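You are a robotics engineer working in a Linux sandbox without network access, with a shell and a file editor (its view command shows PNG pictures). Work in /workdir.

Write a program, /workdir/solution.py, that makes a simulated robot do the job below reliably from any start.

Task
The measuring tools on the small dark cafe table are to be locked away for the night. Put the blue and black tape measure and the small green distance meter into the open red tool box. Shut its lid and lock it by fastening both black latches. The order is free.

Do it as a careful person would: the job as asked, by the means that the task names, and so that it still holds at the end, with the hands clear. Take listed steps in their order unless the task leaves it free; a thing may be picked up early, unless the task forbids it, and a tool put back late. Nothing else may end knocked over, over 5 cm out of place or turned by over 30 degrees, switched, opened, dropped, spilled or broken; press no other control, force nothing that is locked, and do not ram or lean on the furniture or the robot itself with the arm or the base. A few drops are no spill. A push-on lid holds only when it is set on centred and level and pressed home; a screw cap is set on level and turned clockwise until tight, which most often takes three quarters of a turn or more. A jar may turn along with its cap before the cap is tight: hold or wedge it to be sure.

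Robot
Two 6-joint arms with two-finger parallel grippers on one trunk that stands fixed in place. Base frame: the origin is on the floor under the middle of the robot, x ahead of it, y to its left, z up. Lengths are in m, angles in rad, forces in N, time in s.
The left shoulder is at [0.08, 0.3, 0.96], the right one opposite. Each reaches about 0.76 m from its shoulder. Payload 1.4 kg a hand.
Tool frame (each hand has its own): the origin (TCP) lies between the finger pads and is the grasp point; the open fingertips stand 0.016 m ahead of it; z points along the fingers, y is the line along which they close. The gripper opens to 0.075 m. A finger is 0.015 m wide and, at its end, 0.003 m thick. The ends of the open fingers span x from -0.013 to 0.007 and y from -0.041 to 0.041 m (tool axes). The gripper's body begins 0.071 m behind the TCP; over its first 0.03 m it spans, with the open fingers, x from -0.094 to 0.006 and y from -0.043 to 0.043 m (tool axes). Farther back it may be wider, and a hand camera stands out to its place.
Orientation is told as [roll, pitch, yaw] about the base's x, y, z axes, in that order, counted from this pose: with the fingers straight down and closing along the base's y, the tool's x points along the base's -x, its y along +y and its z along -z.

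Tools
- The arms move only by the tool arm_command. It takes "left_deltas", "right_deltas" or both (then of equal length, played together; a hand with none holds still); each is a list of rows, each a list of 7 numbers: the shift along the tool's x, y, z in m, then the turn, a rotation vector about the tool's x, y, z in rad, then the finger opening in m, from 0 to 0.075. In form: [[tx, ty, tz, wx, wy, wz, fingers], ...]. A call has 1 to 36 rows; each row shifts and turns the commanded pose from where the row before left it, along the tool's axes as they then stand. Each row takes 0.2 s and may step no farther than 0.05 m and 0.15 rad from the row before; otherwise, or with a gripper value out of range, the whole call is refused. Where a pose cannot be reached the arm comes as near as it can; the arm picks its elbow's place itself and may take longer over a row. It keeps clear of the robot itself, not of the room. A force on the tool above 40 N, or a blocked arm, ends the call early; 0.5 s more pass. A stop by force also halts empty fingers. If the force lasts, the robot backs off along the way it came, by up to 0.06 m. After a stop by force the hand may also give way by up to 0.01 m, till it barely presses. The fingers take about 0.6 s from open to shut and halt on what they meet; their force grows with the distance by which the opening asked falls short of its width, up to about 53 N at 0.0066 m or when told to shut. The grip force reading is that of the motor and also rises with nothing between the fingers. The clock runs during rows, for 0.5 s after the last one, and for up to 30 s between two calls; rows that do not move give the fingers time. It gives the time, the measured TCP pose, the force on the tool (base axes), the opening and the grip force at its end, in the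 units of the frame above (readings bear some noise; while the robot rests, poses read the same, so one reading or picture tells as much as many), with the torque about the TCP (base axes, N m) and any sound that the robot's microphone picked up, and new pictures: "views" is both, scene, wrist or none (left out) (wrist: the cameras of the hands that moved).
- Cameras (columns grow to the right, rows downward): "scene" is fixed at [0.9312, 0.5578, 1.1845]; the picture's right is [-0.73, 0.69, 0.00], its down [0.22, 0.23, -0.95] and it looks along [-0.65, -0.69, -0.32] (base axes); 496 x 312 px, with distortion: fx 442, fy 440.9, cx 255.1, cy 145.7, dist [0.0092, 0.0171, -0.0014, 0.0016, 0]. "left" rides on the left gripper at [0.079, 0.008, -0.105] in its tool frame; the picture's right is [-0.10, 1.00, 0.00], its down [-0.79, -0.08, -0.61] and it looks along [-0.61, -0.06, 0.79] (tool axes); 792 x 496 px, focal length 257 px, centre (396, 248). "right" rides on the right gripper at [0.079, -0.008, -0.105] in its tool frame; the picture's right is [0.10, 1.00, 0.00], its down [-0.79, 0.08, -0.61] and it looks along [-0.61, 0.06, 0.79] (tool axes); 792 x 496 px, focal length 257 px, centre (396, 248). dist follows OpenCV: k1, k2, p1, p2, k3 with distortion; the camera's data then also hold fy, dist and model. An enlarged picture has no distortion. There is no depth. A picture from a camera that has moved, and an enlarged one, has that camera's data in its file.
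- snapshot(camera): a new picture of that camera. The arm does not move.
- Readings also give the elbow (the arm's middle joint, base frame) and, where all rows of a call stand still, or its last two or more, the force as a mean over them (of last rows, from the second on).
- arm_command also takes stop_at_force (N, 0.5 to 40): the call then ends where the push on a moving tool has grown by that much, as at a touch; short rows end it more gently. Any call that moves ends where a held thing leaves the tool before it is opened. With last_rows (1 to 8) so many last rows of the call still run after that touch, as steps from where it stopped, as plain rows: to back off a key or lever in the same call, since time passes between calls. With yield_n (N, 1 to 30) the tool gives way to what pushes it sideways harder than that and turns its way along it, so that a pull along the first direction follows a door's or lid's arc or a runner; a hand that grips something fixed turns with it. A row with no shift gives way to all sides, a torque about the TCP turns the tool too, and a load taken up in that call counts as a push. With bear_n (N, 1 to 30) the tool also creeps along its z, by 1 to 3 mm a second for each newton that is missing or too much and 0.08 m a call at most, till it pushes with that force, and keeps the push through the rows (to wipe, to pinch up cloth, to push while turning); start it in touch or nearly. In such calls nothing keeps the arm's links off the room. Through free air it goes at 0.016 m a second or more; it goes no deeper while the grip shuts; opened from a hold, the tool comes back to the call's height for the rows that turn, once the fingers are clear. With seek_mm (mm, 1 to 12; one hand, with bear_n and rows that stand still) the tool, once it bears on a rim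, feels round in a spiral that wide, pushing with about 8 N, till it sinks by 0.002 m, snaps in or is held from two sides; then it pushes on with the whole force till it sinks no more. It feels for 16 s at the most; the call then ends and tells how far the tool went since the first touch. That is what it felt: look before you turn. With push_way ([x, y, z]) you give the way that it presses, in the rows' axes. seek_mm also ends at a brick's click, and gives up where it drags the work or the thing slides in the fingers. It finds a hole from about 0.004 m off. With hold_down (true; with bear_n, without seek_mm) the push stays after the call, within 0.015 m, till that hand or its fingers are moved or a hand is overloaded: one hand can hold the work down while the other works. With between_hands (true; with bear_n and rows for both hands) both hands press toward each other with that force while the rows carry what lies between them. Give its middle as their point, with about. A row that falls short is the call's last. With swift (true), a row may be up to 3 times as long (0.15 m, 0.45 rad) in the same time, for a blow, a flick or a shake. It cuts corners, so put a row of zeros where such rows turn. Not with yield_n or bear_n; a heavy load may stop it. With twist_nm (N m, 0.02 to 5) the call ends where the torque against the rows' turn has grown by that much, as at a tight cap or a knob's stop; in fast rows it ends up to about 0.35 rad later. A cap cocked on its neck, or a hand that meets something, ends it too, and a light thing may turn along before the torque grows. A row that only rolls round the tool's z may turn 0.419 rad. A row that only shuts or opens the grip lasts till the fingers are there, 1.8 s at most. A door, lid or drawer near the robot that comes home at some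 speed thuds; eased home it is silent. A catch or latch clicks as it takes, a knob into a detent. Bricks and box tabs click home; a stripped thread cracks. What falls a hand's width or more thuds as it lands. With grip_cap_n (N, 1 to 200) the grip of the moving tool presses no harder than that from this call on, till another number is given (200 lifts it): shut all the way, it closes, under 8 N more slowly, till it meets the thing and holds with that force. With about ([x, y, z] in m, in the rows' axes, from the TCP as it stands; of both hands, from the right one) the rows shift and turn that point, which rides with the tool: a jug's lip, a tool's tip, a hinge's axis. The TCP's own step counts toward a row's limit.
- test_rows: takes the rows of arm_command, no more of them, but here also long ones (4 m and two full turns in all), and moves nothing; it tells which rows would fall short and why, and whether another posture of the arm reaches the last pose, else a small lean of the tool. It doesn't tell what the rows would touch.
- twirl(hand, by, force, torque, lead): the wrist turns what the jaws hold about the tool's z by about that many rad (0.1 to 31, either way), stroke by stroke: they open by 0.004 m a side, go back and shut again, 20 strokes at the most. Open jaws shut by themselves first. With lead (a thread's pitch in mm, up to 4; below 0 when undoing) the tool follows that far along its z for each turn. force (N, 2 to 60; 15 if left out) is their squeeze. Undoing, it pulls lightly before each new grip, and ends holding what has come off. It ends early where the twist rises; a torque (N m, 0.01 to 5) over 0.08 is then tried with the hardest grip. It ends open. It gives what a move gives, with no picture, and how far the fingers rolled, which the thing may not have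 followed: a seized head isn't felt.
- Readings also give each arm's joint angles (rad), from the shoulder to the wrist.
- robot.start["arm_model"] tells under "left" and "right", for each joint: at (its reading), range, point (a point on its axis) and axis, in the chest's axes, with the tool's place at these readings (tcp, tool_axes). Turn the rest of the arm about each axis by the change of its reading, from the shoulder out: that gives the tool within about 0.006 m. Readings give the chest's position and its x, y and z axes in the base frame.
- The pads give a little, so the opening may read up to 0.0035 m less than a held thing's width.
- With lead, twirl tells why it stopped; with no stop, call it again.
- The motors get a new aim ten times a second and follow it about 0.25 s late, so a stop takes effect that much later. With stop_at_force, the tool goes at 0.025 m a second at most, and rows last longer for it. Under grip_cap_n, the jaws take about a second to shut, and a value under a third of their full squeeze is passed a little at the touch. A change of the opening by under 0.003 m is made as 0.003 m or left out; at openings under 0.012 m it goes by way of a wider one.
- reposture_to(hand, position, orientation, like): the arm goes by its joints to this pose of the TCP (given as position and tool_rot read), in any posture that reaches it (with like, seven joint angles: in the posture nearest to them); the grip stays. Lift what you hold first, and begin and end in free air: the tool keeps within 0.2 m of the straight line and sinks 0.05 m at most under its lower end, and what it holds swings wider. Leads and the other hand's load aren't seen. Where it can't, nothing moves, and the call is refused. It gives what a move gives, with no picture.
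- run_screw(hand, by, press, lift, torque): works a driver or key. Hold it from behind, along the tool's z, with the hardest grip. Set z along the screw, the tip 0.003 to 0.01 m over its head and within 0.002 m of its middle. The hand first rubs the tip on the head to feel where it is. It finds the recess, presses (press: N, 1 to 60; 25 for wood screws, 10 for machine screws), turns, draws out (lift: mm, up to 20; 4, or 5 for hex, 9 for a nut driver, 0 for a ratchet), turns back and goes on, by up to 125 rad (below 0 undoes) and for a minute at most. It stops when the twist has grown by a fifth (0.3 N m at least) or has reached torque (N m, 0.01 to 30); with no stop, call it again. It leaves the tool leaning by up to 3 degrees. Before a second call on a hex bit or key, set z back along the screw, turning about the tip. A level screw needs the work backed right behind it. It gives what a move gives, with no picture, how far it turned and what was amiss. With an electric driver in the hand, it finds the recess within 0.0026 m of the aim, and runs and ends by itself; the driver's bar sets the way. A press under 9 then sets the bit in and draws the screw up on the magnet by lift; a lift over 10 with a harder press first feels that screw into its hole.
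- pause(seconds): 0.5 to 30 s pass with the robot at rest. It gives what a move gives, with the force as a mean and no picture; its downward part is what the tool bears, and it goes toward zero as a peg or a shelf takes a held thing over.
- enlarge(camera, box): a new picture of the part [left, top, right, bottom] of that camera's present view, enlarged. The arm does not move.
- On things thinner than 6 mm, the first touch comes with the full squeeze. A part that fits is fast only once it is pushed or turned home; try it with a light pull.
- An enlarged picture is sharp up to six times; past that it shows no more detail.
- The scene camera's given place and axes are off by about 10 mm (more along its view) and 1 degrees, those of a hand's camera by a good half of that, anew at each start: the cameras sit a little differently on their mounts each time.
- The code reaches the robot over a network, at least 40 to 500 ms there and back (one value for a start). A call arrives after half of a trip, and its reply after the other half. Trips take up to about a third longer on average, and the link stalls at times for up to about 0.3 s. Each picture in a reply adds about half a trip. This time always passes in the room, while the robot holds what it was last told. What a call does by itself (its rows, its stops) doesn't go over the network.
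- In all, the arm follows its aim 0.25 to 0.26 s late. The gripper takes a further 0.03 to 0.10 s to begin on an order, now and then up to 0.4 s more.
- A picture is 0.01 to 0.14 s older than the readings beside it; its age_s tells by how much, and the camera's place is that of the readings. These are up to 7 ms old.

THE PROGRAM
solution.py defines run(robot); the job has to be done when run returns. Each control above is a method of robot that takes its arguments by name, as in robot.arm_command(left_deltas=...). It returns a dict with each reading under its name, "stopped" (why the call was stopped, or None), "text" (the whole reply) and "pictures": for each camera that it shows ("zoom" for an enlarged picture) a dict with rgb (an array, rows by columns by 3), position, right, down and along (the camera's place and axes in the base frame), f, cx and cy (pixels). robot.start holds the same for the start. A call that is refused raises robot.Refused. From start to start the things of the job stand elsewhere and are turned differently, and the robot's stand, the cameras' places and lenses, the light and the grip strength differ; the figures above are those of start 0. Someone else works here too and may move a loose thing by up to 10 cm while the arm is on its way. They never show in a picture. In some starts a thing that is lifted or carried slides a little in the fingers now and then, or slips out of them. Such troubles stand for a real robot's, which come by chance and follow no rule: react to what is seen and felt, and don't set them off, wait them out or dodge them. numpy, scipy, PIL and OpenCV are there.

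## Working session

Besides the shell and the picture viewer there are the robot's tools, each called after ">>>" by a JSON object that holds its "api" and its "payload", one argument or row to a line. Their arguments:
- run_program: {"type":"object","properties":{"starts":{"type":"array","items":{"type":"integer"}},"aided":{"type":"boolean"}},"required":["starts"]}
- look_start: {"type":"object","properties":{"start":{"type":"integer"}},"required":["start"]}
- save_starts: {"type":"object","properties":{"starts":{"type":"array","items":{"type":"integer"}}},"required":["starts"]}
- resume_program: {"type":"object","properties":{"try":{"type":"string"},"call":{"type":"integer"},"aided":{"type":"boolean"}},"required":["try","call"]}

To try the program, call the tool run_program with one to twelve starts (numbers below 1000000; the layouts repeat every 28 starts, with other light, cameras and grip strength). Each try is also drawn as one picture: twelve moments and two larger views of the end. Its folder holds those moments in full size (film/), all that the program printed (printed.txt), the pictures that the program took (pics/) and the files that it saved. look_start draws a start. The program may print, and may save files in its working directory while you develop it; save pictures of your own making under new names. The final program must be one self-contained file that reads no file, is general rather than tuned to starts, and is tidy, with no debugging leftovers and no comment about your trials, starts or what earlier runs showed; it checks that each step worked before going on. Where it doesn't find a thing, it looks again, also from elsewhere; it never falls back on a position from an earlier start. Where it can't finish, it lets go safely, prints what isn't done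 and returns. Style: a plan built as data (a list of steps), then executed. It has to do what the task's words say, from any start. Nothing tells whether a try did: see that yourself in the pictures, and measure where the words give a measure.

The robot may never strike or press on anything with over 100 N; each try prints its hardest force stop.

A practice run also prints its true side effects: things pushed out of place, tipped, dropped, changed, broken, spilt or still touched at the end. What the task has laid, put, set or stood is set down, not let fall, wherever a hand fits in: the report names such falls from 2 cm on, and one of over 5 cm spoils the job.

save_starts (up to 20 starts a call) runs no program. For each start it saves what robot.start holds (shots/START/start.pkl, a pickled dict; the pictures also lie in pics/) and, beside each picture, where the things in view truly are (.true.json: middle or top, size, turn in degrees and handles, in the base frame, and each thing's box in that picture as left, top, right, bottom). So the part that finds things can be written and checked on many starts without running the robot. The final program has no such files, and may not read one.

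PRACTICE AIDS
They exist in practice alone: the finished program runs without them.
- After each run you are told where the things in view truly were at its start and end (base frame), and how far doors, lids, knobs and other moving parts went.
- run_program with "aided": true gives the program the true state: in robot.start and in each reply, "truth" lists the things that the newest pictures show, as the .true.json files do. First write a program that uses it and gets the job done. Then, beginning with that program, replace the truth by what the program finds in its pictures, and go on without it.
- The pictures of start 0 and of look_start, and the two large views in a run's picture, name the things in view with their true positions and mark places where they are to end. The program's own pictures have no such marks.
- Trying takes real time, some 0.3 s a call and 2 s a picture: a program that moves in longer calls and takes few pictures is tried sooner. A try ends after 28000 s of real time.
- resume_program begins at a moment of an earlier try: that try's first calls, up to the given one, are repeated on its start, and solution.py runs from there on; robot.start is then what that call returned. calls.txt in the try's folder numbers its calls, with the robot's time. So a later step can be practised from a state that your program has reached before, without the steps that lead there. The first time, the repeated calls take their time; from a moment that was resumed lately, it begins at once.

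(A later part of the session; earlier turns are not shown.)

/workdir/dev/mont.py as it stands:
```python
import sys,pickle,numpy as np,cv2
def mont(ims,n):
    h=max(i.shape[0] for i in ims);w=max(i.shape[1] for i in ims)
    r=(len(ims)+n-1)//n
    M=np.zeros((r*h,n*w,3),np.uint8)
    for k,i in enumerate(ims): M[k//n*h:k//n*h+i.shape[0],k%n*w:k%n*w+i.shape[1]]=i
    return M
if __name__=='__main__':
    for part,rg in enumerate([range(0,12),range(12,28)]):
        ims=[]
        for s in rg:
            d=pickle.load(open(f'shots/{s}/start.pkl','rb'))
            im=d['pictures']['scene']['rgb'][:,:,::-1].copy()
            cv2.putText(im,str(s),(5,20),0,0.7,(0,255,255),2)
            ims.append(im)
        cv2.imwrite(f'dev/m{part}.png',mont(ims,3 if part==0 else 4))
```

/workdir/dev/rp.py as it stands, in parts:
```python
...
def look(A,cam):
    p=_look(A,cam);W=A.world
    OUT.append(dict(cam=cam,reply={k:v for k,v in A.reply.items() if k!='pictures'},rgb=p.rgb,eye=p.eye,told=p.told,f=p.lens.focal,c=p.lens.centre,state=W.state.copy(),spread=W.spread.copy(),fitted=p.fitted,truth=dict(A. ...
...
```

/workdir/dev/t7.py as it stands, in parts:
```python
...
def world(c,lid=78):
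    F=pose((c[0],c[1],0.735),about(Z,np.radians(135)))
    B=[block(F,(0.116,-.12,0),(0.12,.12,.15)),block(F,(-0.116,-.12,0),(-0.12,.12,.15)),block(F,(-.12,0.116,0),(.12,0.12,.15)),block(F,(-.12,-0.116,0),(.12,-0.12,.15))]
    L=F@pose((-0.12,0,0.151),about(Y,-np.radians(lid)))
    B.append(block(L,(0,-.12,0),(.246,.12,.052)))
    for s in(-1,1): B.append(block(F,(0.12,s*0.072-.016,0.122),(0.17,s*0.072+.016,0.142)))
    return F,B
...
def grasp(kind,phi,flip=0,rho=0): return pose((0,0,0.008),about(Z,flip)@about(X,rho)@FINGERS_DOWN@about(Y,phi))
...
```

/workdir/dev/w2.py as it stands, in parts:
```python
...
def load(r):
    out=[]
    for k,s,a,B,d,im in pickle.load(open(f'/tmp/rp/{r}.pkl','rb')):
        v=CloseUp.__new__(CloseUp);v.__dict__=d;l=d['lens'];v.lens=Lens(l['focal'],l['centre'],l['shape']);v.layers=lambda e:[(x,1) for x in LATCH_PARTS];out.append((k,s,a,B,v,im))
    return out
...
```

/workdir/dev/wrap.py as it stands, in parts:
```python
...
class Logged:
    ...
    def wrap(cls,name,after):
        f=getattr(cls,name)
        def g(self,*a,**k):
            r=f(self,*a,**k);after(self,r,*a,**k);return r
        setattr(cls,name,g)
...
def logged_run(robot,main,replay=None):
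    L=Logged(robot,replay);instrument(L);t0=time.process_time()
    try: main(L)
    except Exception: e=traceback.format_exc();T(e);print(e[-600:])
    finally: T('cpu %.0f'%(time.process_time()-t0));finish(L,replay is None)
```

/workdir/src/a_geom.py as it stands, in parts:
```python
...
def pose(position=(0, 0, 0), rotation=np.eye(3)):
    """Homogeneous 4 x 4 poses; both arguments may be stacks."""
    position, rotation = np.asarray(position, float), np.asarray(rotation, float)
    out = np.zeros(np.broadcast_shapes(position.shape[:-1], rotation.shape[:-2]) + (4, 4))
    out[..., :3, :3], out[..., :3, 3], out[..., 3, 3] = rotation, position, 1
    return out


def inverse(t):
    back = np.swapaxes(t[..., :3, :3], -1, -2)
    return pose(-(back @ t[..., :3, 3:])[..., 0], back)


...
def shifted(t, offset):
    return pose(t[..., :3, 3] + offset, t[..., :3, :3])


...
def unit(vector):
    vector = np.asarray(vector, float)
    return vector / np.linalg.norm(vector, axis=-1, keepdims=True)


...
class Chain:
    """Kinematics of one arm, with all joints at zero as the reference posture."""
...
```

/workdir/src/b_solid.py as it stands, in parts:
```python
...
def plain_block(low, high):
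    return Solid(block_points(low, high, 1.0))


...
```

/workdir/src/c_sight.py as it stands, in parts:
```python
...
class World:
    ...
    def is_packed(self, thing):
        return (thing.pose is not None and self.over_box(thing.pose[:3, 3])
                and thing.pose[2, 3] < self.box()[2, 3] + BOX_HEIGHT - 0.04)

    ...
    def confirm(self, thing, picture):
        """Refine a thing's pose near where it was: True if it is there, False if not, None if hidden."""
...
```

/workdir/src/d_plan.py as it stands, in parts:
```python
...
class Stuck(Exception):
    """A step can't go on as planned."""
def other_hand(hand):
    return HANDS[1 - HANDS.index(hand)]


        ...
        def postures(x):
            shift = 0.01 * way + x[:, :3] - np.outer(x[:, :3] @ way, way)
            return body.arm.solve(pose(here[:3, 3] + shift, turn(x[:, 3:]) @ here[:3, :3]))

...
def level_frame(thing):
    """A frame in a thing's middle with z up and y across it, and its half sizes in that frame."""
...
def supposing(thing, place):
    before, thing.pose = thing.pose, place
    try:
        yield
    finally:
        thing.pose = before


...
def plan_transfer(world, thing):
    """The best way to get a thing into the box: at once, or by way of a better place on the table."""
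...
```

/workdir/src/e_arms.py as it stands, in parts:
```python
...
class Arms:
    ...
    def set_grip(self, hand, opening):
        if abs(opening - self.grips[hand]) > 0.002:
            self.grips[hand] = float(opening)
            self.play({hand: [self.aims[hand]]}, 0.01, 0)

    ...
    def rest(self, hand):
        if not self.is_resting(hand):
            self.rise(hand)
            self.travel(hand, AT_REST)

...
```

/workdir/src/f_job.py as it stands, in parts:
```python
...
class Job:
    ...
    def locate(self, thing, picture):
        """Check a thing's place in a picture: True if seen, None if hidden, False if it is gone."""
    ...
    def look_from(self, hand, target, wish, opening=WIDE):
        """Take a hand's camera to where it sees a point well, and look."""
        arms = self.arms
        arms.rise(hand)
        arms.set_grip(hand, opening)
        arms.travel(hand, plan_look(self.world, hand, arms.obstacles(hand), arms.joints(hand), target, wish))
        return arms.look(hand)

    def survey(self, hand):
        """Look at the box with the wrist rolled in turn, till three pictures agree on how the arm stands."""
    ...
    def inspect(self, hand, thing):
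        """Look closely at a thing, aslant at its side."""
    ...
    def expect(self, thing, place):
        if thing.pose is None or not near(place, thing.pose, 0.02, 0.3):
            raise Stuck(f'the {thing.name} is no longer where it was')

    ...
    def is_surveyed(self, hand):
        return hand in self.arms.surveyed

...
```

View /workdir/dev/m.png

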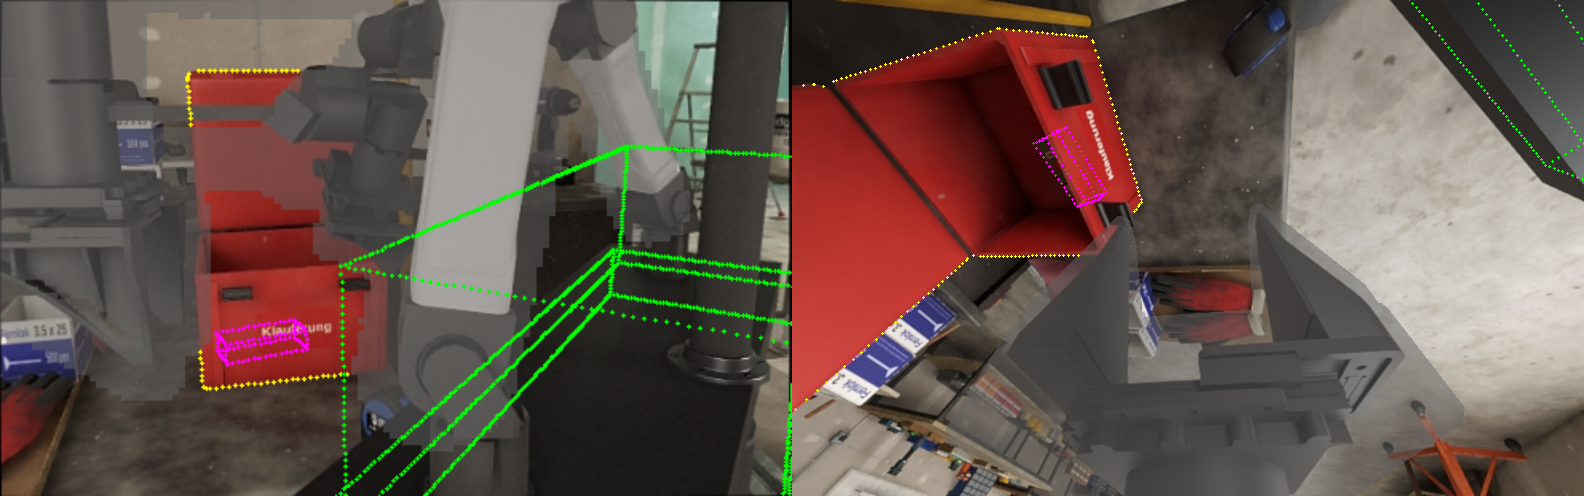

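```bash
cd /workdir && cat > dev/sub.py <<'E'
import glob
def sub(f,a,b,n=1):
    f=glob.glob(f'/workdir/src/{f}_*.py')[0]
    s=open(f).read();assert s.count(a)==n,(f,a,s.count(a));open(f,'w').write(s.replace(a,b))
E
cd dev && python3 - <<'E'
from sub import sub
sub('b',"        self.hull, self.pose = plain_block(-self.half, self.half), None\n","        self.hull, self.pose, self.plainly_seen = plain_block(-self.half, self.half), None, False\n")
sub('c','''        thing.pose = place
        return True
''','''        thing.pose, thing.plainly_seen = place, area > 2 * least_area
        return True
''')
sub('c','''1), place))
''','''1), place, area))
''')
sub('c','''            thing.pose = min(found, key=lambda f: f[0])[1]
''','''            _, thing.pose, area = min(found, key=lambda f: f[0])
            thing.plainly_seen = area > 2 * thing.least_area
''')
sub('f','''        """Look closely at a thing, aslant at its side."""
        target, side = thing.pose[:3, 3], (thing.pose @ level_frame(thing)[0])[:3, 1]

        def wish(q, eyes):
            aslant = np.abs(unit(eyes - target) @ side)
            return 40 * (np.linalg.norm(eyes - target, axis=1) - 0.24) ** 2 + 12 * (aslant - 0.55) ** 2

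        return self.look_from(hand, target, wish)
''','''        """Look closely at a thing, aslant at its side, and from elsewhere too if little of it shows."""
        tried = []

        def wish(q, eyes):
            sight = eyes - thing.pose[:3, 3]
            aslant = np.abs(unit(sight) @ (thing.pose @ level_frame(thing)[0])[:3, 1])
            return (40 * (np.linalg.norm(sight, axis=1) - 0.24) ** 2 + 12 * (aslant - 0.55) ** 2
                    + sum(2 * np.exp(-np.linalg.norm(eyes - eye, axis=1) / 0.08) for eye in tried))

        while thing.pose is not None and len(tried) < 3:
            picture = self.look_from(hand, thing.pose[:3, 3], wish)
            if self.locate(thing, picture) and thing.plainly_seen:
                return
            tried.append(picture.eye[:3, 3])
''')
sub('f','''        hand = transfer.grasp.hand
        if transfer.grasp.cost > 1.6:
            raise Stuck(f'no hand fits round the {thing.name}')
        arms.rest(other_hand(hand))
        self.survey(hand)
        self.expect(thing, planned)
        if not thing.coloured:
            self.locate(thing, self.inspect(hand, thing))
            self.expect(thing, planned)
''','''        hand, cramped = transfer.grasp.hand, transfer.grasp.cost > 1.6
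        arms.rest(other_hand(hand))
        self.survey(hand)
        self.expect(thing, planned)
        if cramped or not thing.coloured:
            self.inspect(hand, thing)
            self.expect(thing, planned)
        if cramped:
            raise Stuck(f'no hand fits round the {thing.name}')
''')
sub('f','''        with supposing(thing, thing.pose):
            world.confirm(thing, arms.look(hand))
''','')
sub('f','''        places = [(0.24, 0, 0.02), (0, 0, 0.03), (0.2, -0.12, 0.02), (0.2, 0.1, 0.02), (0.02, 0, 0.03)]
''','''        places = [(0.24, 0, 0.02), (0, 0, 0.03), (0.28, -0.15, 0.02), (0.28, 0.12, 0.02), (0.02, 0, 0.03),
                  (0.05, -0.19, 0.02), (0.05, 0.17, 0.02)]
''')
sub('d',"for spread in (0, 0.25, 0.4, 0.6):","for spread in (0, 0.25, 0.4, 0.6, 0.3, 0.5, 0.8):")
E
python3 -c "import lib"
```

```text
(no output)
```

>>> {"api": "run_program", "payload": {
  "starts": [14,16,17,18,19,20,21,22],
  "aided": true
}}

```text
start 14: the program ran to its end; ended at 263 s after 106 calls; force stops 0; side effects: none; picture: runs/017_start14/film.png
truly, at the start (base frame, m): tape measure middle [0.248, 0.096, 0.768], turned 165.0 degrees; laser distance meter middle [0.369, 0.143, 0.749], turned 141.0 degrees; red tool box lid middle [0.615, -0.162, 1.009], turned to 78.0 degrees (shut 0.0, open 100.0); red tool box first latch middle [0.477, 0.077, 0.863], turned to 80.0 degrees (shut 0.0, open 80.0); red tool box second latch middle [0.375, -0.024, 0.863], turned to 80.0 degrees (shut 0.0, open 80.0); measure key middle [0.379, 0.155, 0.768], slid to -0.0 (shut 0.0, open 0.004); work glove middle [0.614, 0.3, 0.764]; red tool box middle [0.53, -0.078, 0.81], turned -135.0 degrees; work glove middle [0.692, 0.379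, 0.764]; open screw box middle [0.715, 0.164, 0.809], turned 135.0 degrees; chipboard offcut middle [0.732, 0.279, 0.743], turned 137.0 degrees; masking tape roll middle [0.806, -0.396, 0.888], turned 135.0 degrees; masking tape roll middle [0.806, -0.396, 0.924], turned 135.0 degrees; open screw box middle [0.82, 0.242, 0.804], turned -130.0 degrees; black flask middle [0.507, -0.709, 1.015], turned 135.0 degrees; crumpled cloth middle [0.723, -0.595, 0.902], turned 165.0 degrees
truly, at the end (base frame, m): tape measure middle [0.532, -0.117, 0.774], turned -64.0 degrees; laser distance meter middle [0.545, -0.028, 0.755], turned -50.0 degrees; red tool box lid middle [0.53, -0.077, 0.911], turned to -0.0 degrees (shut 0.0, open 100.0); red tool box first latch middle [0.49, 0.064, 0.885], turned to 0.0 degrees (shut 0.0, open 80.0); red tool box second latch middle [0.389, -0.038, 0.885], turned to 0.0 degrees (shut 0.0, open 80.0); black flask middle [0.507, -0.709, 1.015], turned 135.0 degrees
truly, parts that move: red tool box lid turns from 0 (shut) to 100 (open) degrees: 78 at the start, -0 to 78 on the way, -0 at the end; red tool box first latch turns from 0 (shut) to 80 (open) degrees: 80 at the start, -0 to 80 on the way, 0 at the end; red tool box second latch turns from 0 (shut) to 80 (open) degrees: 80 at the start, -0 to 80 on the way, 0 at the end; measure key slides from 0 (shut) to 4 (open) mm: -0 at the start, -0 to -0 on the way, -0 at the end
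Both tools are in the box, its lid is shut and both latches are fastened.

start 16: the program ran to its end; ended at 260 s after 107 calls; force stops 0; side effects: none; picture: runs/017_start16/film.png
truly, at the start (base frame, m): tape measure middle [0.258, 0.129, 0.768], turned 129.0 degrees; laser distance meter middle [0.405, 0.118, 0.749], turned 113.0 degrees; red tool box lid middle [0.615, -0.162, 1.009], turned to 78.0 degrees (shut 0.0, open 100.0); red tool box first latch middle [0.477, 0.077, 0.863], turned to 80.0 degrees (shut 0.0, open 80.0); red tool box second latch middle [0.375, -0.024, 0.863], turned to 80.0 degrees (shut 0.0, open 80.0); measure key middle [0.419, 0.124, 0.768], slid to -0.0 (shut 0.0, open 0.004); work glove middle [0.614, 0.3, 0.764]; red tool box middle [0.53, -0.078, 0.81], turned -135.0 degrees; work glove middle [0.692, 0.379, 0.764]; board screw middle [0.69, 0.181, 0.759], turned 41.0 degrees; open screw box middle [0.715, 0.164, 0.809], turned 135.0 degrees; chipboard offcut middle [0.732, 0.279, 0.743], turned 137.0 degrees; board screw middle [0.712, 0.16, 0.759], turned -6.0 degrees; open screw box middle [0.82, 0.242, 0.804], turned -130.0 degrees; crumpled cloth middle [0.723, -0.595, 0.902], turned 165.0 degrees
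truly, at the end (base frame, m): tape measure middle [0.523, -0.144, 0.774], turned -71.0 degrees; red tool box lid middle [0.53, -0.077, 0.911], turned to -0.0 degrees (shut 0.0, open 100.0); red tool box first latch middle [0.49, 0.064, 0.885], turned to 0.0 degrees (shut 0.0, open 80.0); red tool box second latch middle [0.389, -0.038, 0.885], turned to 0.0 degrees (shut 0.0, open 80.0); black flask middle [0.507, -0.709, 1.015], turned 135.0 degrees
truly, parts that move: red tool box lid turns from 0 (shut) to 100 (open) degrees: 78 at the start, -0 to 78 on the way, -0 at the end; red tool box first latch turns from 0 (shut) to 80 (open) degrees: 80 at the start, -0 to 80 on the way, 0 at the end; red tool box second latch turns from 0 (shut) to 80 (open) degrees: 80 at the start, -0 to 80 on the way, 0 at the end; measure key slides from 0 (shut) to 4 (open) mm: -0 at the start, -0 to -0 on the way, -0 at the end
Both tools are in the box, its lid is shut and both latches are fastened.

start 17: the program ran to its end; ended at 246 s after 105 calls; force stops 0; side effects: none; picture: runs/017_start17/film.png
truly, at the start (base frame, m): tape measure middle [0.35, 0.07, 0.768], turned -108.0 degrees; laser distance meter middle [0.355, 0.204, 0.749], turned 125.0 degrees; red tool box lid middle [0.615, -0.162, 1.009], turned to 78.0 degrees (shut 0.0, open 100.0); red tool box first latch middle [0.477, 0.077, 0.863], turned to 80.0 degrees (shut 0.0, open 80.0); red tool box second latch middle [0.375, -0.024, 0.863], turned to 80.0 degrees (shut 0.0, open 80.0); measure key middle [0.367, 0.212, 0.768], slid to -0.0 (shut 0.0, open 0.004); work glove middle [0.614, 0.3, 0.764]; red tool box middle [0.53, -0.078, 0.81], turned -135.0 degrees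; work glove middle [0.692, 0.379, 0.764]; open screw box middle [0.715, 0.164, 0.809], turned 135.0 degrees; chipboard offcut middle [0.732, 0.279, 0.743], turned 137.0 degrees; masking tape roll middle [0.806, -0.396, 0.888], turned 135.0 degrees; masking tape roll middle [0.806, -0.396, 0.924], turned 135.0 degrees; open screw box middle [0.82, 0.242, 0.804], turned -130.0 degrees; black flask middle [0.507, -0.709, 1.015], turned 135.0 degrees; crumpled cloth middle [0.723, -0.595, 0.902], turned 165.0 degrees
truly, at the end (base frame, m): tape measure middle [0.549, -0.014, 0.774], turned -136.0 degrees; red tool box lid middle [0.53, -0.077, 0.911], turned to -0.0 degrees (shut 0.0, open 100.0); red tool box first latch middle [0.49, 0.064, 0.885], turned to 0.0 degrees (shut 0.0, open 80.0); red tool box second latch middle [0.389, -0.038, 0.885], turned to 0.0 degrees (shut 0.0, open 80.0); black flask middle [0.507, -0.709, 1.015], turned 135.0 degrees
truly, parts that move: red tool box lid turns from 0 (shut) to 100 (open) degrees: 78 at the start, -0 to 78 on the way, -0 at the end; red tool box first latch turns from 0 (shut) to 80 (open) degrees: 80 at the start, -0 to 80 on the way, 0 at the end; red tool box second latch turns from 0 (shut) to 80 (open) degrees: 80 at the start, 0 to 80 on the way, 0 at the end; measure key slides from 0 (shut) to 4 (open) mm: -0 at the start, -0 to -0 on the way, -0 at the end
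put the distance meter into the box: the distance meter is no longer where it was
Both tools are in the box, its lid is shut and both latches are fastened.

start 18: the program ran to its end; ended at 268 s after 116 calls; force stops 0; side effects: none; picture: runs/017_start18/film.png
truly, at the start (base frame, m): tape measure middle [0.398, -0.028, 0.768], turned -23.0 degrees; laser distance meter middle [0.414, 0.168, 0.749], turned 144.0 degrees; red tool box lid middle [0.65, -0.198, 1.009], turned to 78.0 degrees (shut 0.0, open 100.0); red tool box first latch middle [0.512, 0.042, 0.863], turned to 80.0 degrees (shut 0.0, open 80.0); red tool box second latch middle [0.411, -0.06, 0.863], turned to 80.0 degrees (shut 0.0, open 80.0); measure key middle [0.422, 0.18, 0.768], slid to -0.0 (shut 0.0, open 0.004); red tool box middle [0.566, -0.113, 0.81], turned -135.0 degrees; work glove middle [0.65, 0.265, 0.764]; work glove middle [0.728, 0.344, 0.764]; chipboard offcut middle [0.767, 0.244, 0.743], turned 137.0 degrees; open screw box middle [0.751, 0.128, 0.809], turned 135.0 degrees
truly, at the end (base frame, m): tape measure middle [0.619, -0.101, 0.774], turned -40.0 degrees; red tool box lid middle [0.565, -0.113, 0.911], turned to -0.0 degrees (shut 0.0, open 100.0); red tool box first latch middle [0.526, 0.029, 0.885], turned to 0.0 degrees (shut 0.0, open 80.0); red tool box second latch middle [0.424, -0.073, 0.885], turned to 0.1 degrees (shut 0.0, open 80.0)
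truly, parts that move: red tool box lid turns from 0 (shut) to 100 (open) degrees: 78 at the start, -0 to 78 on the way, -0 at the end; red tool box first latch turns from 0 (shut) to 80 (open) degrees: 80 at the start, 0 to 80 on the way, 0 at the end; red tool box second latch turns from 0 (shut) to 80 (open) degrees: 80 at the start, 0.1 to 80 on the way, 0.1 at the end; measure key slides from 0 (shut) to 4 (open) mm: -0 at the start, -0 to -0 on the way, -0 at the end
Both tools are in the box, its lid is shut and both latches are fastened.

start 19: the program ran to its end; ended at 241 s after 114 calls; force stops 0; side effects: none; picture: runs/017_start19/film.png
truly, at the start (base frame, m): tape measure middle [0.326, 0.18, 0.768], turned -125.0 degrees; laser distance meter middle [0.425, 0.151, 0.749], turned 107.0 degrees; red tool box lid middle [0.65, -0.127, 1.009], turned to 78.0 degrees (shut 0.0, open 100.0); red tool box first latch middle [0.512, 0.113, 0.863], turned to 80.0 degrees (shut 0.0, open 80.0); red tool box second latch middle [0.411, 0.011, 0.863], turned to 80.0 degrees (shut 0.0, open 80.0); measure key middle [0.439, 0.155, 0.768], slid to -0.0 (shut 0.0, open 0.004); work glove middle [0.65, 0.335, 0.764]; red tool box middle [0.566, -0.042, 0.81], turned -135.0 degrees; work glove middle [0.728, 0.415, 0.764]; open screw box middle [0.751, 0.199, 0.809], turned 135.0 degrees; chipboard offcut middle [0.767, 0.315, 0.743], turned 137.0 degrees; black flask middle [0.542, -0.674, 1.015], turned 135.0 degrees; crumpled cloth middle [0.759, -0.559, 0.902], turned 165.0 degrees
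truly, at the end (base frame, m): tape measure middle [0.589, 0.016, 0.774], turned -139.0 degrees; red tool box lid middle [0.565, -0.042, 0.911], turned to -0.0 degrees (shut 0.0, open 100.0); red tool box first latch middle [0.526, 0.099, 0.885], turned to 0.0 degrees (shut 0.0, open 80.0); red tool box second latch middle [0.424, -0.003, 0.885], turned to 0.0 degrees (shut 0.0, open 80.0); black flask middle [0.542, -0.674, 1.015], turned 135.0 degrees
truly, parts that move: red tool box lid turns from 0 (shut) to 100 (open) degrees: 78 at the start, -0 to 78 on the way, -0 at the end; red tool box first latch turns from 0 (shut) to 80 (open) degrees: 80 at the start, -0 to 80 on the way, 0 at the end; red tool box second latch turns from 0 (shut) to 80 (open) degrees: 80 at the start, -0 to 80 on the way, 0 at the end; measure key slides from 0 (shut) to 4 (open) mm: -0 at the start, -0 to -0 on the way, -0 at the end
Both tools are in the box, its lid is shut and both latches are fastened.

start 20: the program ran to its end; ended at 335 s after 158 calls; force stops 0; side effects: none; picture: runs/017_start20/film.png
truly, at the start (base frame, m): tape measure middle [0.338, 0.062, 0.768], turned 16.0 degrees; laser distance meter middle [0.397, 0.17, 0.749], turned 105.0 degrees; red tool box lid middle [0.615, -0.162, 1.009], turned to 78.0 degrees (shut 0.0, open 100.0); red tool box first latch middle [0.477, 0.077, 0.863], turned to 80.0 degrees (shut 0.0, open 80.0); red tool box second latch middle [0.375, -0.024, 0.863], turned to 80.0 degrees (shut 0.0, open 80.0); measure key middle [0.412, 0.174, 0.768], slid to -0.0 (shut 0.0, open 0.004); work glove middle [0.614, 0.3, 0.764]; red tool box middle [0.53, -0.078, 0.81], turned -135.0 degrees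; work glove middle [0.692, 0.379, 0.764]; open screw box middle [0.715, 0.164, 0.809], turned 135.0 degrees; chipboard offcut middle [0.732, 0.279, 0.743], turned 137.0 degrees; masking tape roll middle [0.806, -0.396, 0.924], turned 135.0 degrees; open screw box middle [0.82, 0.242, 0.804], turned -130.0 degrees; black flask middle [0.507, -0.709, 1.015], turned 135.0 degrees; crumpled cloth middle [0.723, -0.595, 0.902], turned 165.0 degrees
truly, at the end (base frame, m): tape measure middle [0.578, -0.066, 0.757], turned -158.0 degrees; laser distance meter middle [0.51, -0.126, 0.755], turned -136.0 degrees; red tool box lid middle [0.53, -0.077, 0.911], turned to -0.0 degrees (shut 0.0, open 100.0); red tool box first latch middle [0.49, 0.064, 0.885], turned to 0.0 degrees (shut 0.0, open 80.0); red tool box second latch middle [0.389, -0.038, 0.885], turned to 0.0 degrees (shut 0.0, open 80.0); black flask middle [0.507, -0.709, 1.015], turned 135.0 degrees
truly, parts that move: red tool box lid turns from 0 (shut) to 100 (open) degrees: 78 at the start, -0 to 78 on the way, -0 at the end; red tool box first latch turns from 0 (shut) to 80 (open) degrees: 80 at the start, 0 to 80 on the way, 0 at the end; red tool box second latch turns from 0 (shut) to 80 (open) degrees: 80 at the start, 0 to 80 on the way, 0 at the end; measure key slides from 0 (shut) to 4 (open) mm: -0 at the start, -0 to -0 on the way, -0 at the end
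put the tape measure into the box: the left arm stopped: the tape measure slipped out
Both tools are in the box, its lid is shut and both latches are fastened.

start 21: the program ran to its end; ended at 253 s after 104 calls; force stops 0; side effects: none; picture: runs/017_start21/film.png
truly, at the start (base frame, m): tape measure middle [0.352, 0.066, 0.768], turned -97.0 degrees; laser distance meter middle [0.323, 0.161, 0.749], turned -51.0 degrees; red tool box lid middle [0.615, -0.162, 1.009], turned to 78.0 degrees (shut 0.0, open 100.0); red tool box first latch middle [0.477, 0.077, 0.863], turned to 80.0 degrees (shut 0.0, open 80.0); red tool box second latch middle [0.375, -0.024, 0.863], turned to 80.0 degrees (shut 0.0, open 80.0); measure key middle [0.311, 0.151, 0.768], slid to -0.0 (shut 0.0, open 0.004); work glove middle [0.614, 0.3, 0.764]; red tool box middle [0.53, -0.078, 0.81], turned -135.0 degrees; work glove middle [0.692, 0.379, 0.764]; open screw box middle [0.715, 0.164, 0.809], turned 135.0 degrees; chipboard offcut middle [0.732, 0.279, 0.743], turned 137.0 degrees; masking tape roll middle [0.806, -0.396, 0.924], turned 135.0 degrees; open screw box middle [0.82, 0.242, 0.804], turned -130.0 degrees; crumpled cloth middle [0.723, -0.595, 0.902], turned 165.0 degrees
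truly, at the end (base frame, m): tape measure middle [0.541, -0.019, 0.774], turned 41.0 degrees; red tool box lid middle [0.53, -0.077, 0.911], turned to -0.0 degrees (shut 0.0, open 100.0); red tool box first latch middle [0.49, 0.064, 0.885], turned to 0.0 degrees (shut 0.0, open 80.0); red tool box second latch middle [0.389, -0.038, 0.885], turned to 0.0 degrees (shut 0.0, open 80.0); black flask middle [0.507, -0.709, 1.015], turned 135.0 degrees
truly, parts that move: red tool box lid turns from 0 (shut) to 100 (open) degrees: 78 at the start, -0 to 78 on the way, -0 at the end; red tool box first latch turns from 0 (shut) to 80 (open) degrees: 80 at the start, -0 to 80 on the way, 0 at the end; red tool box second latch turns from 0 (shut) to 80 (open) degrees: 80 at the start, -0 to 80 on the way, 0 at the end; measure key slides from 0 (shut) to 4 (open) mm: -0 at the start, -0 to -0 on the way, -0 at the end
Both tools are in the box, its lid is shut and both latches are fastened.

start 22: the program ran to its end; ended at 414 s after 162 calls; force stops 0; side effects: none; picture: runs/017_start22/film.png
truly, at the start (base frame, m): tape measure middle [0.253, 0.061, 0.768], turned -129.0 degrees; laser distance meter middle [0.46, 0.095, 0.749], turned -23.0 degrees; red tool box lid middle [0.65, -0.198, 1.009], turned to 78.0 degrees (shut 0.0, open 100.0); red tool box first latch middle [0.512, 0.042, 0.863], turned to 80.0 degrees (shut 0.0, open 80.0); red tool box second latch middle [0.411, -0.06, 0.863], turned to 80.0 degrees (shut 0.0, open 80.0); measure key middle [0.454, 0.081, 0.768], slid to -0.0 (shut 0.0, open 0.004); red tool box middle [0.566, -0.113, 0.81], turned -135.0 degrees; work glove middle [0.65, 0.265, 0.764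]; work glove middle [0.728, 0.344, 0.764]; chipboard offcut middle [0.767, 0.244, 0.743], turned 137.0 degrees; open screw box middle [0.751, 0.128, 0.809], turned 135.0 degrees
truly, at the end (base frame, m): tape measure middle [0.615, -0.085, 0.774], turned -45.0 degrees; red tool box lid middle [0.565, -0.113, 0.911], turned to -0.0 degrees (shut 0.0, open 100.0); red tool box first latch middle [0.526, 0.029, 0.885], turned to 0.0 degrees (shut 0.0, open 80.0); red tool box second latch middle [0.424, -0.073, 0.885], turned to 0.1 degrees (shut 0.0, open 80.0)
truly, parts that move: red tool box lid turns from 0 (shut) to 100 (open) degrees: 78 at the start, -0 to 78 on the way, -0 at the end; red tool box first latch turns from 0 (shut) to 80 (open) degrees: 80 at the start, 0 to 80 on the way, 0 at the end; red tool box second latch turns from 0 (shut) to 80 (open) degrees: 80 at the start, 0.1 to 80 on the way, 0.1 at the end; measure key slides from 0 (shut) to 4 (open) mm: -0 at the start, -0 to -0 on the way, -0 at the end
put the distance meter into the box: the distance meter is no longer where it was
put the distance meter into the box: the fingers missed the distance meter
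put the distance meter into the box: the left arm stopped: the distance meter slipped out
Both tools are in the box, its lid is shut and both latches are fastened.
```

```bash
cd /workdir && python3 dev/sm.py 017 14 | cut -c1-260; cat dev/tr.sh
```

```text
017_start14 calls 106 cpu 35 lllrrr tr0.32l sh0.91 tr0.42r pa0.40 | latch -2.7/0.1 -3.2/0.0 2.2/0.0 2.1/0.1 1.4/0.0 1.9/0.0 | maxe 9.0
017_start16 calls 107 cpu 38 lllrrr tr0.50l sh1.07 tr0.54r pa0.53 | latch -2.3/0.1 -3.5/0.0 2.2/0.0 0.5/0.1 2.7/0.0 1.7/0.0 | maxe 12.0
     #56 confirm t right True [ 0.86 462.37] at [-39. 51. 39.] up2 err [-1. 2. 0.] 9
017_start17 calls 105 cpu 45 lllrrr tr0.38l sh0.92 tr0.64l tr0.65l pa0.59 | latch -3.6/0.1 -3.7/0.0 2.4/0.0 17.9/13.8 3.1/0.1 2.6/0.1 | maxe 8.0
     #31 MOVED laser distance meter [-18. -89. 0.] 2
     #33 discover d left True [0. 0.] at [274. 0. 14.] up2 err [-1. 1. 0.] -2
     #33 PRINT put the distance meter into the box: the distance meter is no longer where it was
017_start18 calls 116 cpu 40 lllrrr tr0.58l> st0.10 tr0.35r sh0.89 tr0.55r pa0.39 | latch 24.3/23.4 -1.8/0.1 1.6/0.1 28.3/24.5 1.0/0.1 2.5/0.1 | maxe 10.0
017_start19 calls 114 cpu 41 lllrrr tr0.34l sh1.25 tr0.92l> st0.10 tr0.61r pa0.54 | latch -3.3/0.1 -2.9/0.0 2.2/0.0 -0.6/0.1 -0.9/0.0 3.1/0.0 | maxe 10.0
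017_start20 calls 158 cpu 54 llllllrrr tr0.19l sh0.83 tr1.46l> st0.10 tr0.37l sh1.48 tr0.97l> st0.11 tr0.69r pa0.63 | latch 14.9/14.1 -2.3/0.1 1.8/0.1 20.9/17.1 1.7/0.1 1.0/0.1 | maxe 14.0
     #20 MOVED tape measure [ 30. -28. -96.] -74
     #21 t47 l n13 F[-0.7 0. 0. ] o0.0 stopped in row 4 (left hand): the held thing left the tool; the commanded pose is now the measured one stopped in row 4 (left hand): the
     #21 PRINT put the tape measure into the box: the left arm stopped: the tape measure slipped out
     #27 discover t left True [ 0.87 1065.48] at [199. 40. 17.] up1 err [-3. 1. 1.] -0
017_start21 calls 104 cpu 35 lllrrRr tr0.41l sh1.07 tr0.44l pa0.39 | latch -2.2/0.1 -1.6/0.0 1.6/0.0 15.0/12.8 1.7/0.0 1.9/0.0 | maxe 13.0
017_start22 calls 162 cpu 67 lllrrrlllrrr tr0.60l> tr0.51r tr0.60l> st0.11 tr0.59l> st0.09 tr0.40r sh0.80 tr0.52r pa0.49 | latch 16.2/15.0 -1.9/0.1 2.2/0.1 19.3/15.0 1.5/0.1 2.0/0.1 | maxe 13.0
     #9 MOVED laser distance meter [-61. -2. 0.] 3
     #11 discover d left True [ 0.68 3853.22] at [265. -26. 14.] up2 err [-2. -0. 0.] -1
     #11 PRINT put the distance meter into the box: the distance meter is no longer where it was
     #29 PRINT put the distance meter into the box: the fingers missed the distance meter
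     #31 discover d right True [ 0.88 2890.36] at [263. -27. 14.] up2 err [ 0. -1. 0.] -0
     #40 MOVED laser distance meter [-21. 27. -35.] -61
     #41 t119 l n25 F[ 0.7 1.3 -2.4] o0.0 stopped in row 14 (left hand): the held thing left the tool; the commanded pose is now the measured one stopped in row 14 (left hand)
     #41 PRINT put the distance meter into the box: the left arm stopped: the distance meter slipped out
     #44 discover d left True [ 0.92 3318.03] at [304. -33. 14.] up2 err [-0. 2. 0.] -1
# compact trace
sed -e 's/ p\[[^]]*\]//' -e 's/ F\[[^]]*\] o/ o/' -e 's/ box \[.*//' -e 's/  */ /g' -e 's/stopped in row [0-9]*/STOP/g' $1/trace.txt | cut -c1-${2:-130}
```

```bash
cd /workdir && sh dev/tr.sh runs/017_start22 170 | awk '/^#1[2-9] |^#2[0-9] /{p=1} /^#33 /{p=0} p' | head -50; grep -E '^#(2[5-9]) ' runs/017_start22/trace.txt | cut -c1-150; ls runs/017_start22/ov | head -20 | tr '\n' ' '
```

```text
#12 t52 l n4 o0.075 <recover> e[-1 1 -3] 0
#13 t54 l n3 o0.075 <recover> e[ 0 1 -1] 1
#14 look scene True [213. 0.88 0.18]
 plan_transfer 0.51 distance meter right 0.11 pitch 0.00 None
#15 t60 l n13 o0.075 <pack/take>
#16 t63 r n11 o0.075 <survey/look_from>
#17 look right True [129. 0.9 6.77]
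 confirm d right False [ 0.67 2975.2 ] at [271. -16. 14.] up2 err [-13. -3. 0.] -1
 discover d right False [ 0.52 2822.14] at [271. -16. 14.] up2 err [-13. -3. 0.] -1
 confirm t right False [ 0.59 100.61] at [349. 109. 33.] up2 err [-11. -4. 0.] -2
 discover t right False [ 0.68 125.84] at [349. 109. 33.] up2 err [-11. -4. 0.] -2
#18 t70 r n9 o0.075 <survey/look_from>
#19 look right True [115. 0.92 0.57]
 confirm d right True [ 0.81 2286.21] at [265. -26. 14.] up2 err [-2. -0. 0.] -1
 confirm t right None [ 0.81 2286.21] at [350. 109. 33.] up2 err [-11. -4. 0.] -2
#20 t76 r n21 o0.075 <survey/look_from>
#21 look right True [102. 0.75 0.67]
 confirm d right True [ 0.79 3536.91] at [264. -28. 14.] up2 err [ 0. 1. -0.] -0
 confirm t right None [ 0.79 3536.91] at [350. 110. 33.] up2 err [-12. -5. 0.] -2
#22 t80 r n9 o0.075 <take/hover>
#23 look right True [28. 0.96 2.81]
 confirm d right True [ 0.88 2716.91] at [264. -27. 14.] up2 err [-0. -0. -0.] 0
 confirm d right True [ 0.89 2699.6 ] at [263. -27. 14.] up2 err [-0. -1. -0.] 0
 confirm t right None [ 0.89 2699.6 ] at [349. 111. 33.] up2 err [-12. -6. 0.] -2
#24 t83 r n3 o0.075 <pack/take> e[-2 0 -2] 0
#25 t84 r n3 o0.075 <pack/take> e[ -4 -3 -13] 2
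#26 t86 r n4 o0.075 <pack/take> e[1 1 8] 2
#27 t88 r n1 o0.0 <pack/take>
#28 t89 r n1 o0.0744 <pack/take>
#29 t91 r n3 o0.0744 <pack/take> e[ 0 -4 -9] 1
PRINT put the distance meter into the box: the fingers missed the distance meter
#30 look scene True [213. 0.89 0.02]
#31 look right True [30. 1. 3.56]
 discover d right True [ 0.88 2890.36] at [263. -27. 14.] up2 err [ 0. -1. 0.] -0
 plan_transfer 0.60 distance meter left 0.07 pitch 0.00 right
#32 t101 r n21 o0.0744 <pack/take>
#25 t84 r n3 p[42.62  9.76 81.41] F[ 7.1  9.8 -1. ] o0.075   <pack/take> e[ -4  -3 -13] 2
#26 t86 r n4 p[43.14 10.22 83.4 ] F[ -7.5 -10.   -2.2] o0.075   <pack/take> e[1 1 8] 2
#27 t88 r n1 p[43.24 10.26 83.6 ] F[-0.9 -1.9 -1.9] o0.0   <pack/take>
#28 t89 r n1 p[43.31 10.28 83.92] F[0.6 0.  1.1] o0.0744   <pack/take>
#29 t91 r n3 p[43.04  9.84 88.9 ] F[-3.4 -3.5 -2.6] o0.0744   <pack/take> e[ 0 -4 -9] 1
003l.jpg 005l.jpg 007l.jpg 011l.jpg 014s.jpg 017r.jpg 019r.jpg 021r.jpg 023r.jpg 030s.jpg 031r.jpg 034l.jpg 036l.jpg 043s.jpg 044l.jpg 048l.jpg 050l.jpg 052l.jpg 054l.jpg 060l.jpg 
```

```bash
cd /workdir/dev && export OMP_NUM_THREADS=1 OPENBLAS_NUM_THREADS=1 && cat rp.py; grep -E '^#(1[5-9]|2[0-4]) ' ../runs/017_start22/trace.txt | cut -c1-150
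```

```text
# replay runs with the present code; store pictures with the filter's state and the truth
from lib import *
import os
exec(open('/workdir/dev/wrap.py').read());os.makedirs('/tmp/rp',exist_ok=True);os.chdir('/tmp/rp')
r=sys.argv[1];log=pickle.load(open(f'/workdir/runs/{r}/log.pkl','rb'))
_look=Arms.look;OUT=[]
def look(A,cam):
    p=_look(A,cam);W=A.world
    OUT.append(dict(cam=cam,reply={k:v for k,v in A.reply.items() if k!='pictures'},rgb=p.rgb,eye=p.eye,told=p.told,f=p.lens.focal,c=p.lens.centre,state=W.state.copy(),spread=W.spread.copy(),fitted=p.fitted,truth=dict(A.robot._truth),k=len(A.robot._log)-1,poses=[t.pose for t in W.things],latches=dict(W.latches),held={h:l and l.thing.name for h,l in A.loads.items()}));return p
Arms.look=look
try: logged_run(None,run,log)
except SystemExit as e: print(e)
pickle.dump(({k:v for k,v in log[0][2].items()},OUT),open(f'/tmp/rp/{r}.pkl','wb'));print(r,len(OUT),len(log))
#15 t60 l n13 p[23.12 40.29 98.15] F[4.2 1.8 1.1] o0.075   <pack/take>
#16 t63 r n11 p[ 34.12 -16.56  94.43] F[2.5 1.5 0.4] o0.075   <survey/look_from>
#17 look right True [129.     0.9    6.77] box [ 563.26 -117.94  732.4 ] [135.79  77.92]  <survey/look_from>
#18 t70 r n9 p[ 38.47   0.02 100.23] F[-2.5 -3.3 -0.5] o0.075   <survey/look_from>
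#19 look right True [115.     0.92   0.57] box [ 563.67 -117.69  732.39] [135.78  77.92]  <survey/look_from>
#20 t76 r n21 p[ 40.13  -5.77 102.12] F[1.5 1.5 1.4] o0.075   <survey/look_from>
#21 look right True [102.     0.75   0.67] box [ 564.66 -117.03  732.6 ] [135.79  77.91]  <survey/look_from>
#22 t80 r n9 p[42.63  9.99 88.75] F[-5.4 -6.8 -0.5] o0.075   <take/hover>
#23 look right True [28.    0.96  2.81] box [ 564.28 -116.46  732.27] [135.72  77.91]  <take/hover>
#24 t83 r n3 p[42.47  9.84 85.4 ] F[-2.5 -3.5  0.6] o0.075   <pack/take> e[-2  0 -2] 0
```

```bash
cd /workdir/dev && export OMP_NUM_THREADS=1 OPENBLAS_NUM_THREADS=1 && cat > z1.py <<'E'
from lib import *
import os
exec(open('/workdir/dev/wrap.py').read());os.chdir('/tmp/rp')
log=pickle.load(open(f'/workdir/runs/017_start22/log.pkl','rb'))[:30]
_pg=plan_grasps
def plan_grasps(W,h,t,o,P):
    r=_pg(W,h,t,o,P)
    if h=='right' and t.coloured and t.pose[0,3]<.42:
        print(len(P),[(round(g.pitch,2),round(float(g.cost),2)) for g in r],min(r,key=lambda g:g.cost).posture,W.state[ARM[h]])
    return r
try: logged_run(None,run,log)
except SystemExit as e: print(e)
print(Chain(log[0][2]['arm_model']['right'],np.zeros(3)).limits.T)
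E
python3 z1.py
```

```text
put the distance meter into the box: the distance meter is no longer where it was
put the distance meter into the box: the fingers missed the distance meter
replay over
[[-2.58 -1.54  0.03 -1.54  0.03 -2.06]
 [ 3.02  2.06  3.05  1.54  3.11  2.06]]
```

```bash
cd /workdir/dev && export OMP_NUM_THREADS=1 OPENBLAS_NUM_THREADS=1 && sed -i "s/if h=='right' and t.coloured and t.pose\[0,3\]<.42:/if h=='right' and t.coloured and len(TR)>30:/; s/        print(len(P)/        sys.stdout.write(str(t.pose[:3,3])); print(len(P)/" z1.py && python3 z1.py | cut -c1-420; grep -n MOVED ../runs/017_start22/trace.txt
```

```text
put the distance meter into the box: the distance meter is no longer where it was
put the distance meter into the box: the fingers missed the distance meter
replay over
[[-2.58 -1.54  0.03 -1.54  0.03 -2.06]
 [ 3.02  2.06  3.05  1.54  3.11  2.06]]
18:MOVED laser distance meter [-61.  -2.   0.] 3
75:MOVED laser distance meter [-21.  27. -35.] -61
```

```bash
cd /workdir/dev && export OMP_NUM_THREADS=1 OPENBLAS_NUM_THREADS=1 && sed -i "s/^try: logged_run/import lib;lib.plan_grasps=plan_grasps\ntry: logged_run/; s/len(TR)>30/len(TR)>20/" z1.py && python3 z1.py | cut -c1-420
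```

```text
put the distance meter into the box: the distance meter is no longer where it was
[0.38 0.08 0.74]13 [(np.float64(-0.6), 0.08), (np.float64(-0.45), 0.08), (np.float64(-0.3), 0.09), (np.float64(-0.15), 0.09), (np.float64(0.0), 0.11), (np.float64(0.15), 78.26), (np.float64(0.3), 82.17), (np.float64(0.45), 82.17), (np.float64(0.6), 80.82), (np.float64(0.75), 80.15), (np.float64(0.9), 80.25), (np.float64(1.05), 81.23), (np.float64(1.2), 83.15)] [ 0.85  0.9   1.49  0.33  1.42 -0.33] [0. 0. 0. 0. 0. 0. 
[0.4  0.09 0.75]1 [(np.float64(0.0), 76.02)] [ 0.93  1.5  -0.02  1.39  1.81 -0.32] [-0.02 -0.01 -0.    0.   -0.    0.    0.   -0.01 -0.01 -0.06 -0.01  0.01]
put the distance meter into the box: the fingers missed the distance meter
replay over
[[-2.58 -1.54  0.03 -1.54  0.03 -2.06]
 [ 3.02  2.06  3.05  1.54  3.11  2.06]]
```

```bash
cd /workdir/dev && python3 - <<'E'
from sub import sub
sub('c','''            if self.is_packed(thing):
                thing.pose = self.box(fit.state) @ inverse(self.box()) @ thing.pose
            elif thing.pose is not None:
                thing.pose = shifted(thing.pose, (fit.state - self.state)[2] * Z)
''','''            if thing.pose is not None:
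                thing.pose = self.box(fit.state) @ inverse(self.box()) @ thing.pose
''')
sub('d','''                 + 0.2 * (along / half[0]) ** 2 + 0.05 * pitch ** 2)
''','''                 + 0.2 * (along / half[0]) ** 2 + 0.05 * pitch ** 2 + np.exp(-np.abs(postures[:, 2]) / 0.3))
''')
sub('d',"PITCHES, GOOD_PITCH = np.arange(-0.6, 1.21, 0.15), 0.35\n","PITCHES, GOOD_PITCH = np.arange(-0.6, 1.21, 0.15), 0.35\nCRAMPED = 1.6\n")
sub('f','''        world, arms, planned = self.world, self.arms, thing.pose
        transfer = plan_transfer(world, thing)
        hand, cramped = transfer.grasp.hand, transfer.grasp.cost > 1.6
        arms.rest(other_hand(hand))
        self.survey(hand)
        self.expect(thing, planned)
''','''        world, arms = self.world, self.arms
        transfer = plan_transfer(world, thing)
        while not self.is_surveyed(transfer.grasp.hand):
            self.survey(transfer.grasp.hand)
            transfer = plan_transfer(world, thing)
        hand, cramped, planned = transfer.grasp.hand, transfer.grasp.cost > CRAMPED, thing.pose
        arms.rest(other_hand(hand))
''')
sub('f','''[pitch])[0]
            arms.set_grip(hand, grasp.opening)
''','''[pitch])[0]
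            if grasp.cost > CRAMPED + 0.2:
                raise Stuck(f'the {hand} hand does not fit round the {thing.name}')
            arms.set_grip(hand, grasp.opening)
''')
E
python3 -c "import lib"; cd ..; sh dev/tr.sh runs/017_start20 150 | awk '/^#16 /{p=1} /^#52 /{p=0} p' | grep -v ' e\[' | head -60
```

```text
#18 t39 l n1 o0.0317 <pack/take>
 plan_sharing 0.83 [ 0.76 1.33 0.63 0.98 2.02 -1.65]
MOVED tape measure [ 30. -28. -96.] -74
#21 t47 l n13 o0.0 STOP (left hand): the held thing left the tool; the commanded pose is now the measured one STOP (left hand): the held thing left th
PRINT put the tape measure into the box: the left arm stopped: the tape measure slipped out
#22 look scene True [175. 0.94 1.04]
#23 look left True [55. 1. 3.12]
 discover t left False [ 0.79 57.72] None
#24 look scene True [175. 0.94 0.15]
 discover t scene False [ 0.67 747.08] None
#25 t51 l n1 o0.075 <survey/look_from>
#26 t57 l n22 o0.075 <survey/look_from>
#27 look left True [143. 0.94 2.65]
 confirm d left True [ 0.93 3818.56] at [269. -82. 13.] up2 err [ 1. 0. -1.] 0
 discover t left True [ 0.87 1065.48] at [199. 40. 17.] up1 err [-3. 1. 1.] -0
#28 t61 l n14 o0.075 <survey/look_from>
#29 look left True [113. 0.96 0.59]
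 confirm d left True [ 0.91 2685.96] at [269. -83. 13.] up2 err [ 1. 1. -1.] 0
 confirm t left True [ 0.86 1177.05] at [197. 40. 17.] up1 err [-2. -0. 1.] 1
#30 t67 l n21 o0.075 <survey/look_from>
#31 look left True [137. 1. 1.35]
 confirm d left None [137. 1. 1.35] at [269. -83. 13.] up2 err [ 1. 1. -1.] 0
 confirm t left True [ 0.83 856.38] at [198. 39. 17.] up1 err [-2. 1. 1.] 3
#32 t72 l n22 o0.075 <find/look_from>
#33 look left True [63. 1. 1.72]
 confirm t left True [ 0.92 882.47] at [198. 40. 17.] up1 err [-2. 1. 1.] -6
 plan_transfer 1.46 tape measure left 0.94 pitch -0.60 left
#34 t77 l n7 o0.075 <inspect/look_from>
#35 look left True [103. 0.98 0.79]
 confirm t left True [ 0.87 1250.53] at [198. 41. 17.] up1 err [-3. 0. 1.] 1
#36 t82 l n18 o0.075 <take/hover>
#37 look left True [55. 0.95 2.6 ]
 confirm t left True [ 0.82 557.48] at [201. 40. 17.] up1 err [-5. 3. 1.] 4
 confirm d left None [ 0.82 557.48] at [269. -83. 13.] up2 err [ 2. 1. -1.] 1
 confirm t left True [ 0.82 553.11] at [201. 40. 17.] up1 err [-4. 3. 1.] 4
#41 t89 l n1 o0.0683 <pack/take>
 plan_staging 0.10 [ 0.62 0.35 2.48 -0.01 1.05 -1.06]
#44 t96 l n9 o0.0683 <put/set_down>
#45 look left True [48. 0.98 2.87]
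#48 t101 l n1 o0.075 <put/set_down>
#50 look left True [56. 1. 0.93]
 confirm t left True [ 0.86 896.44] at [287. 74. 17.] up1 err [-1. 2. 1.] 1
 plan_transfer 0.37 tape measure left 0.08 pitch 0.30 None
```

View /workdir/runs/017_start20/film.png

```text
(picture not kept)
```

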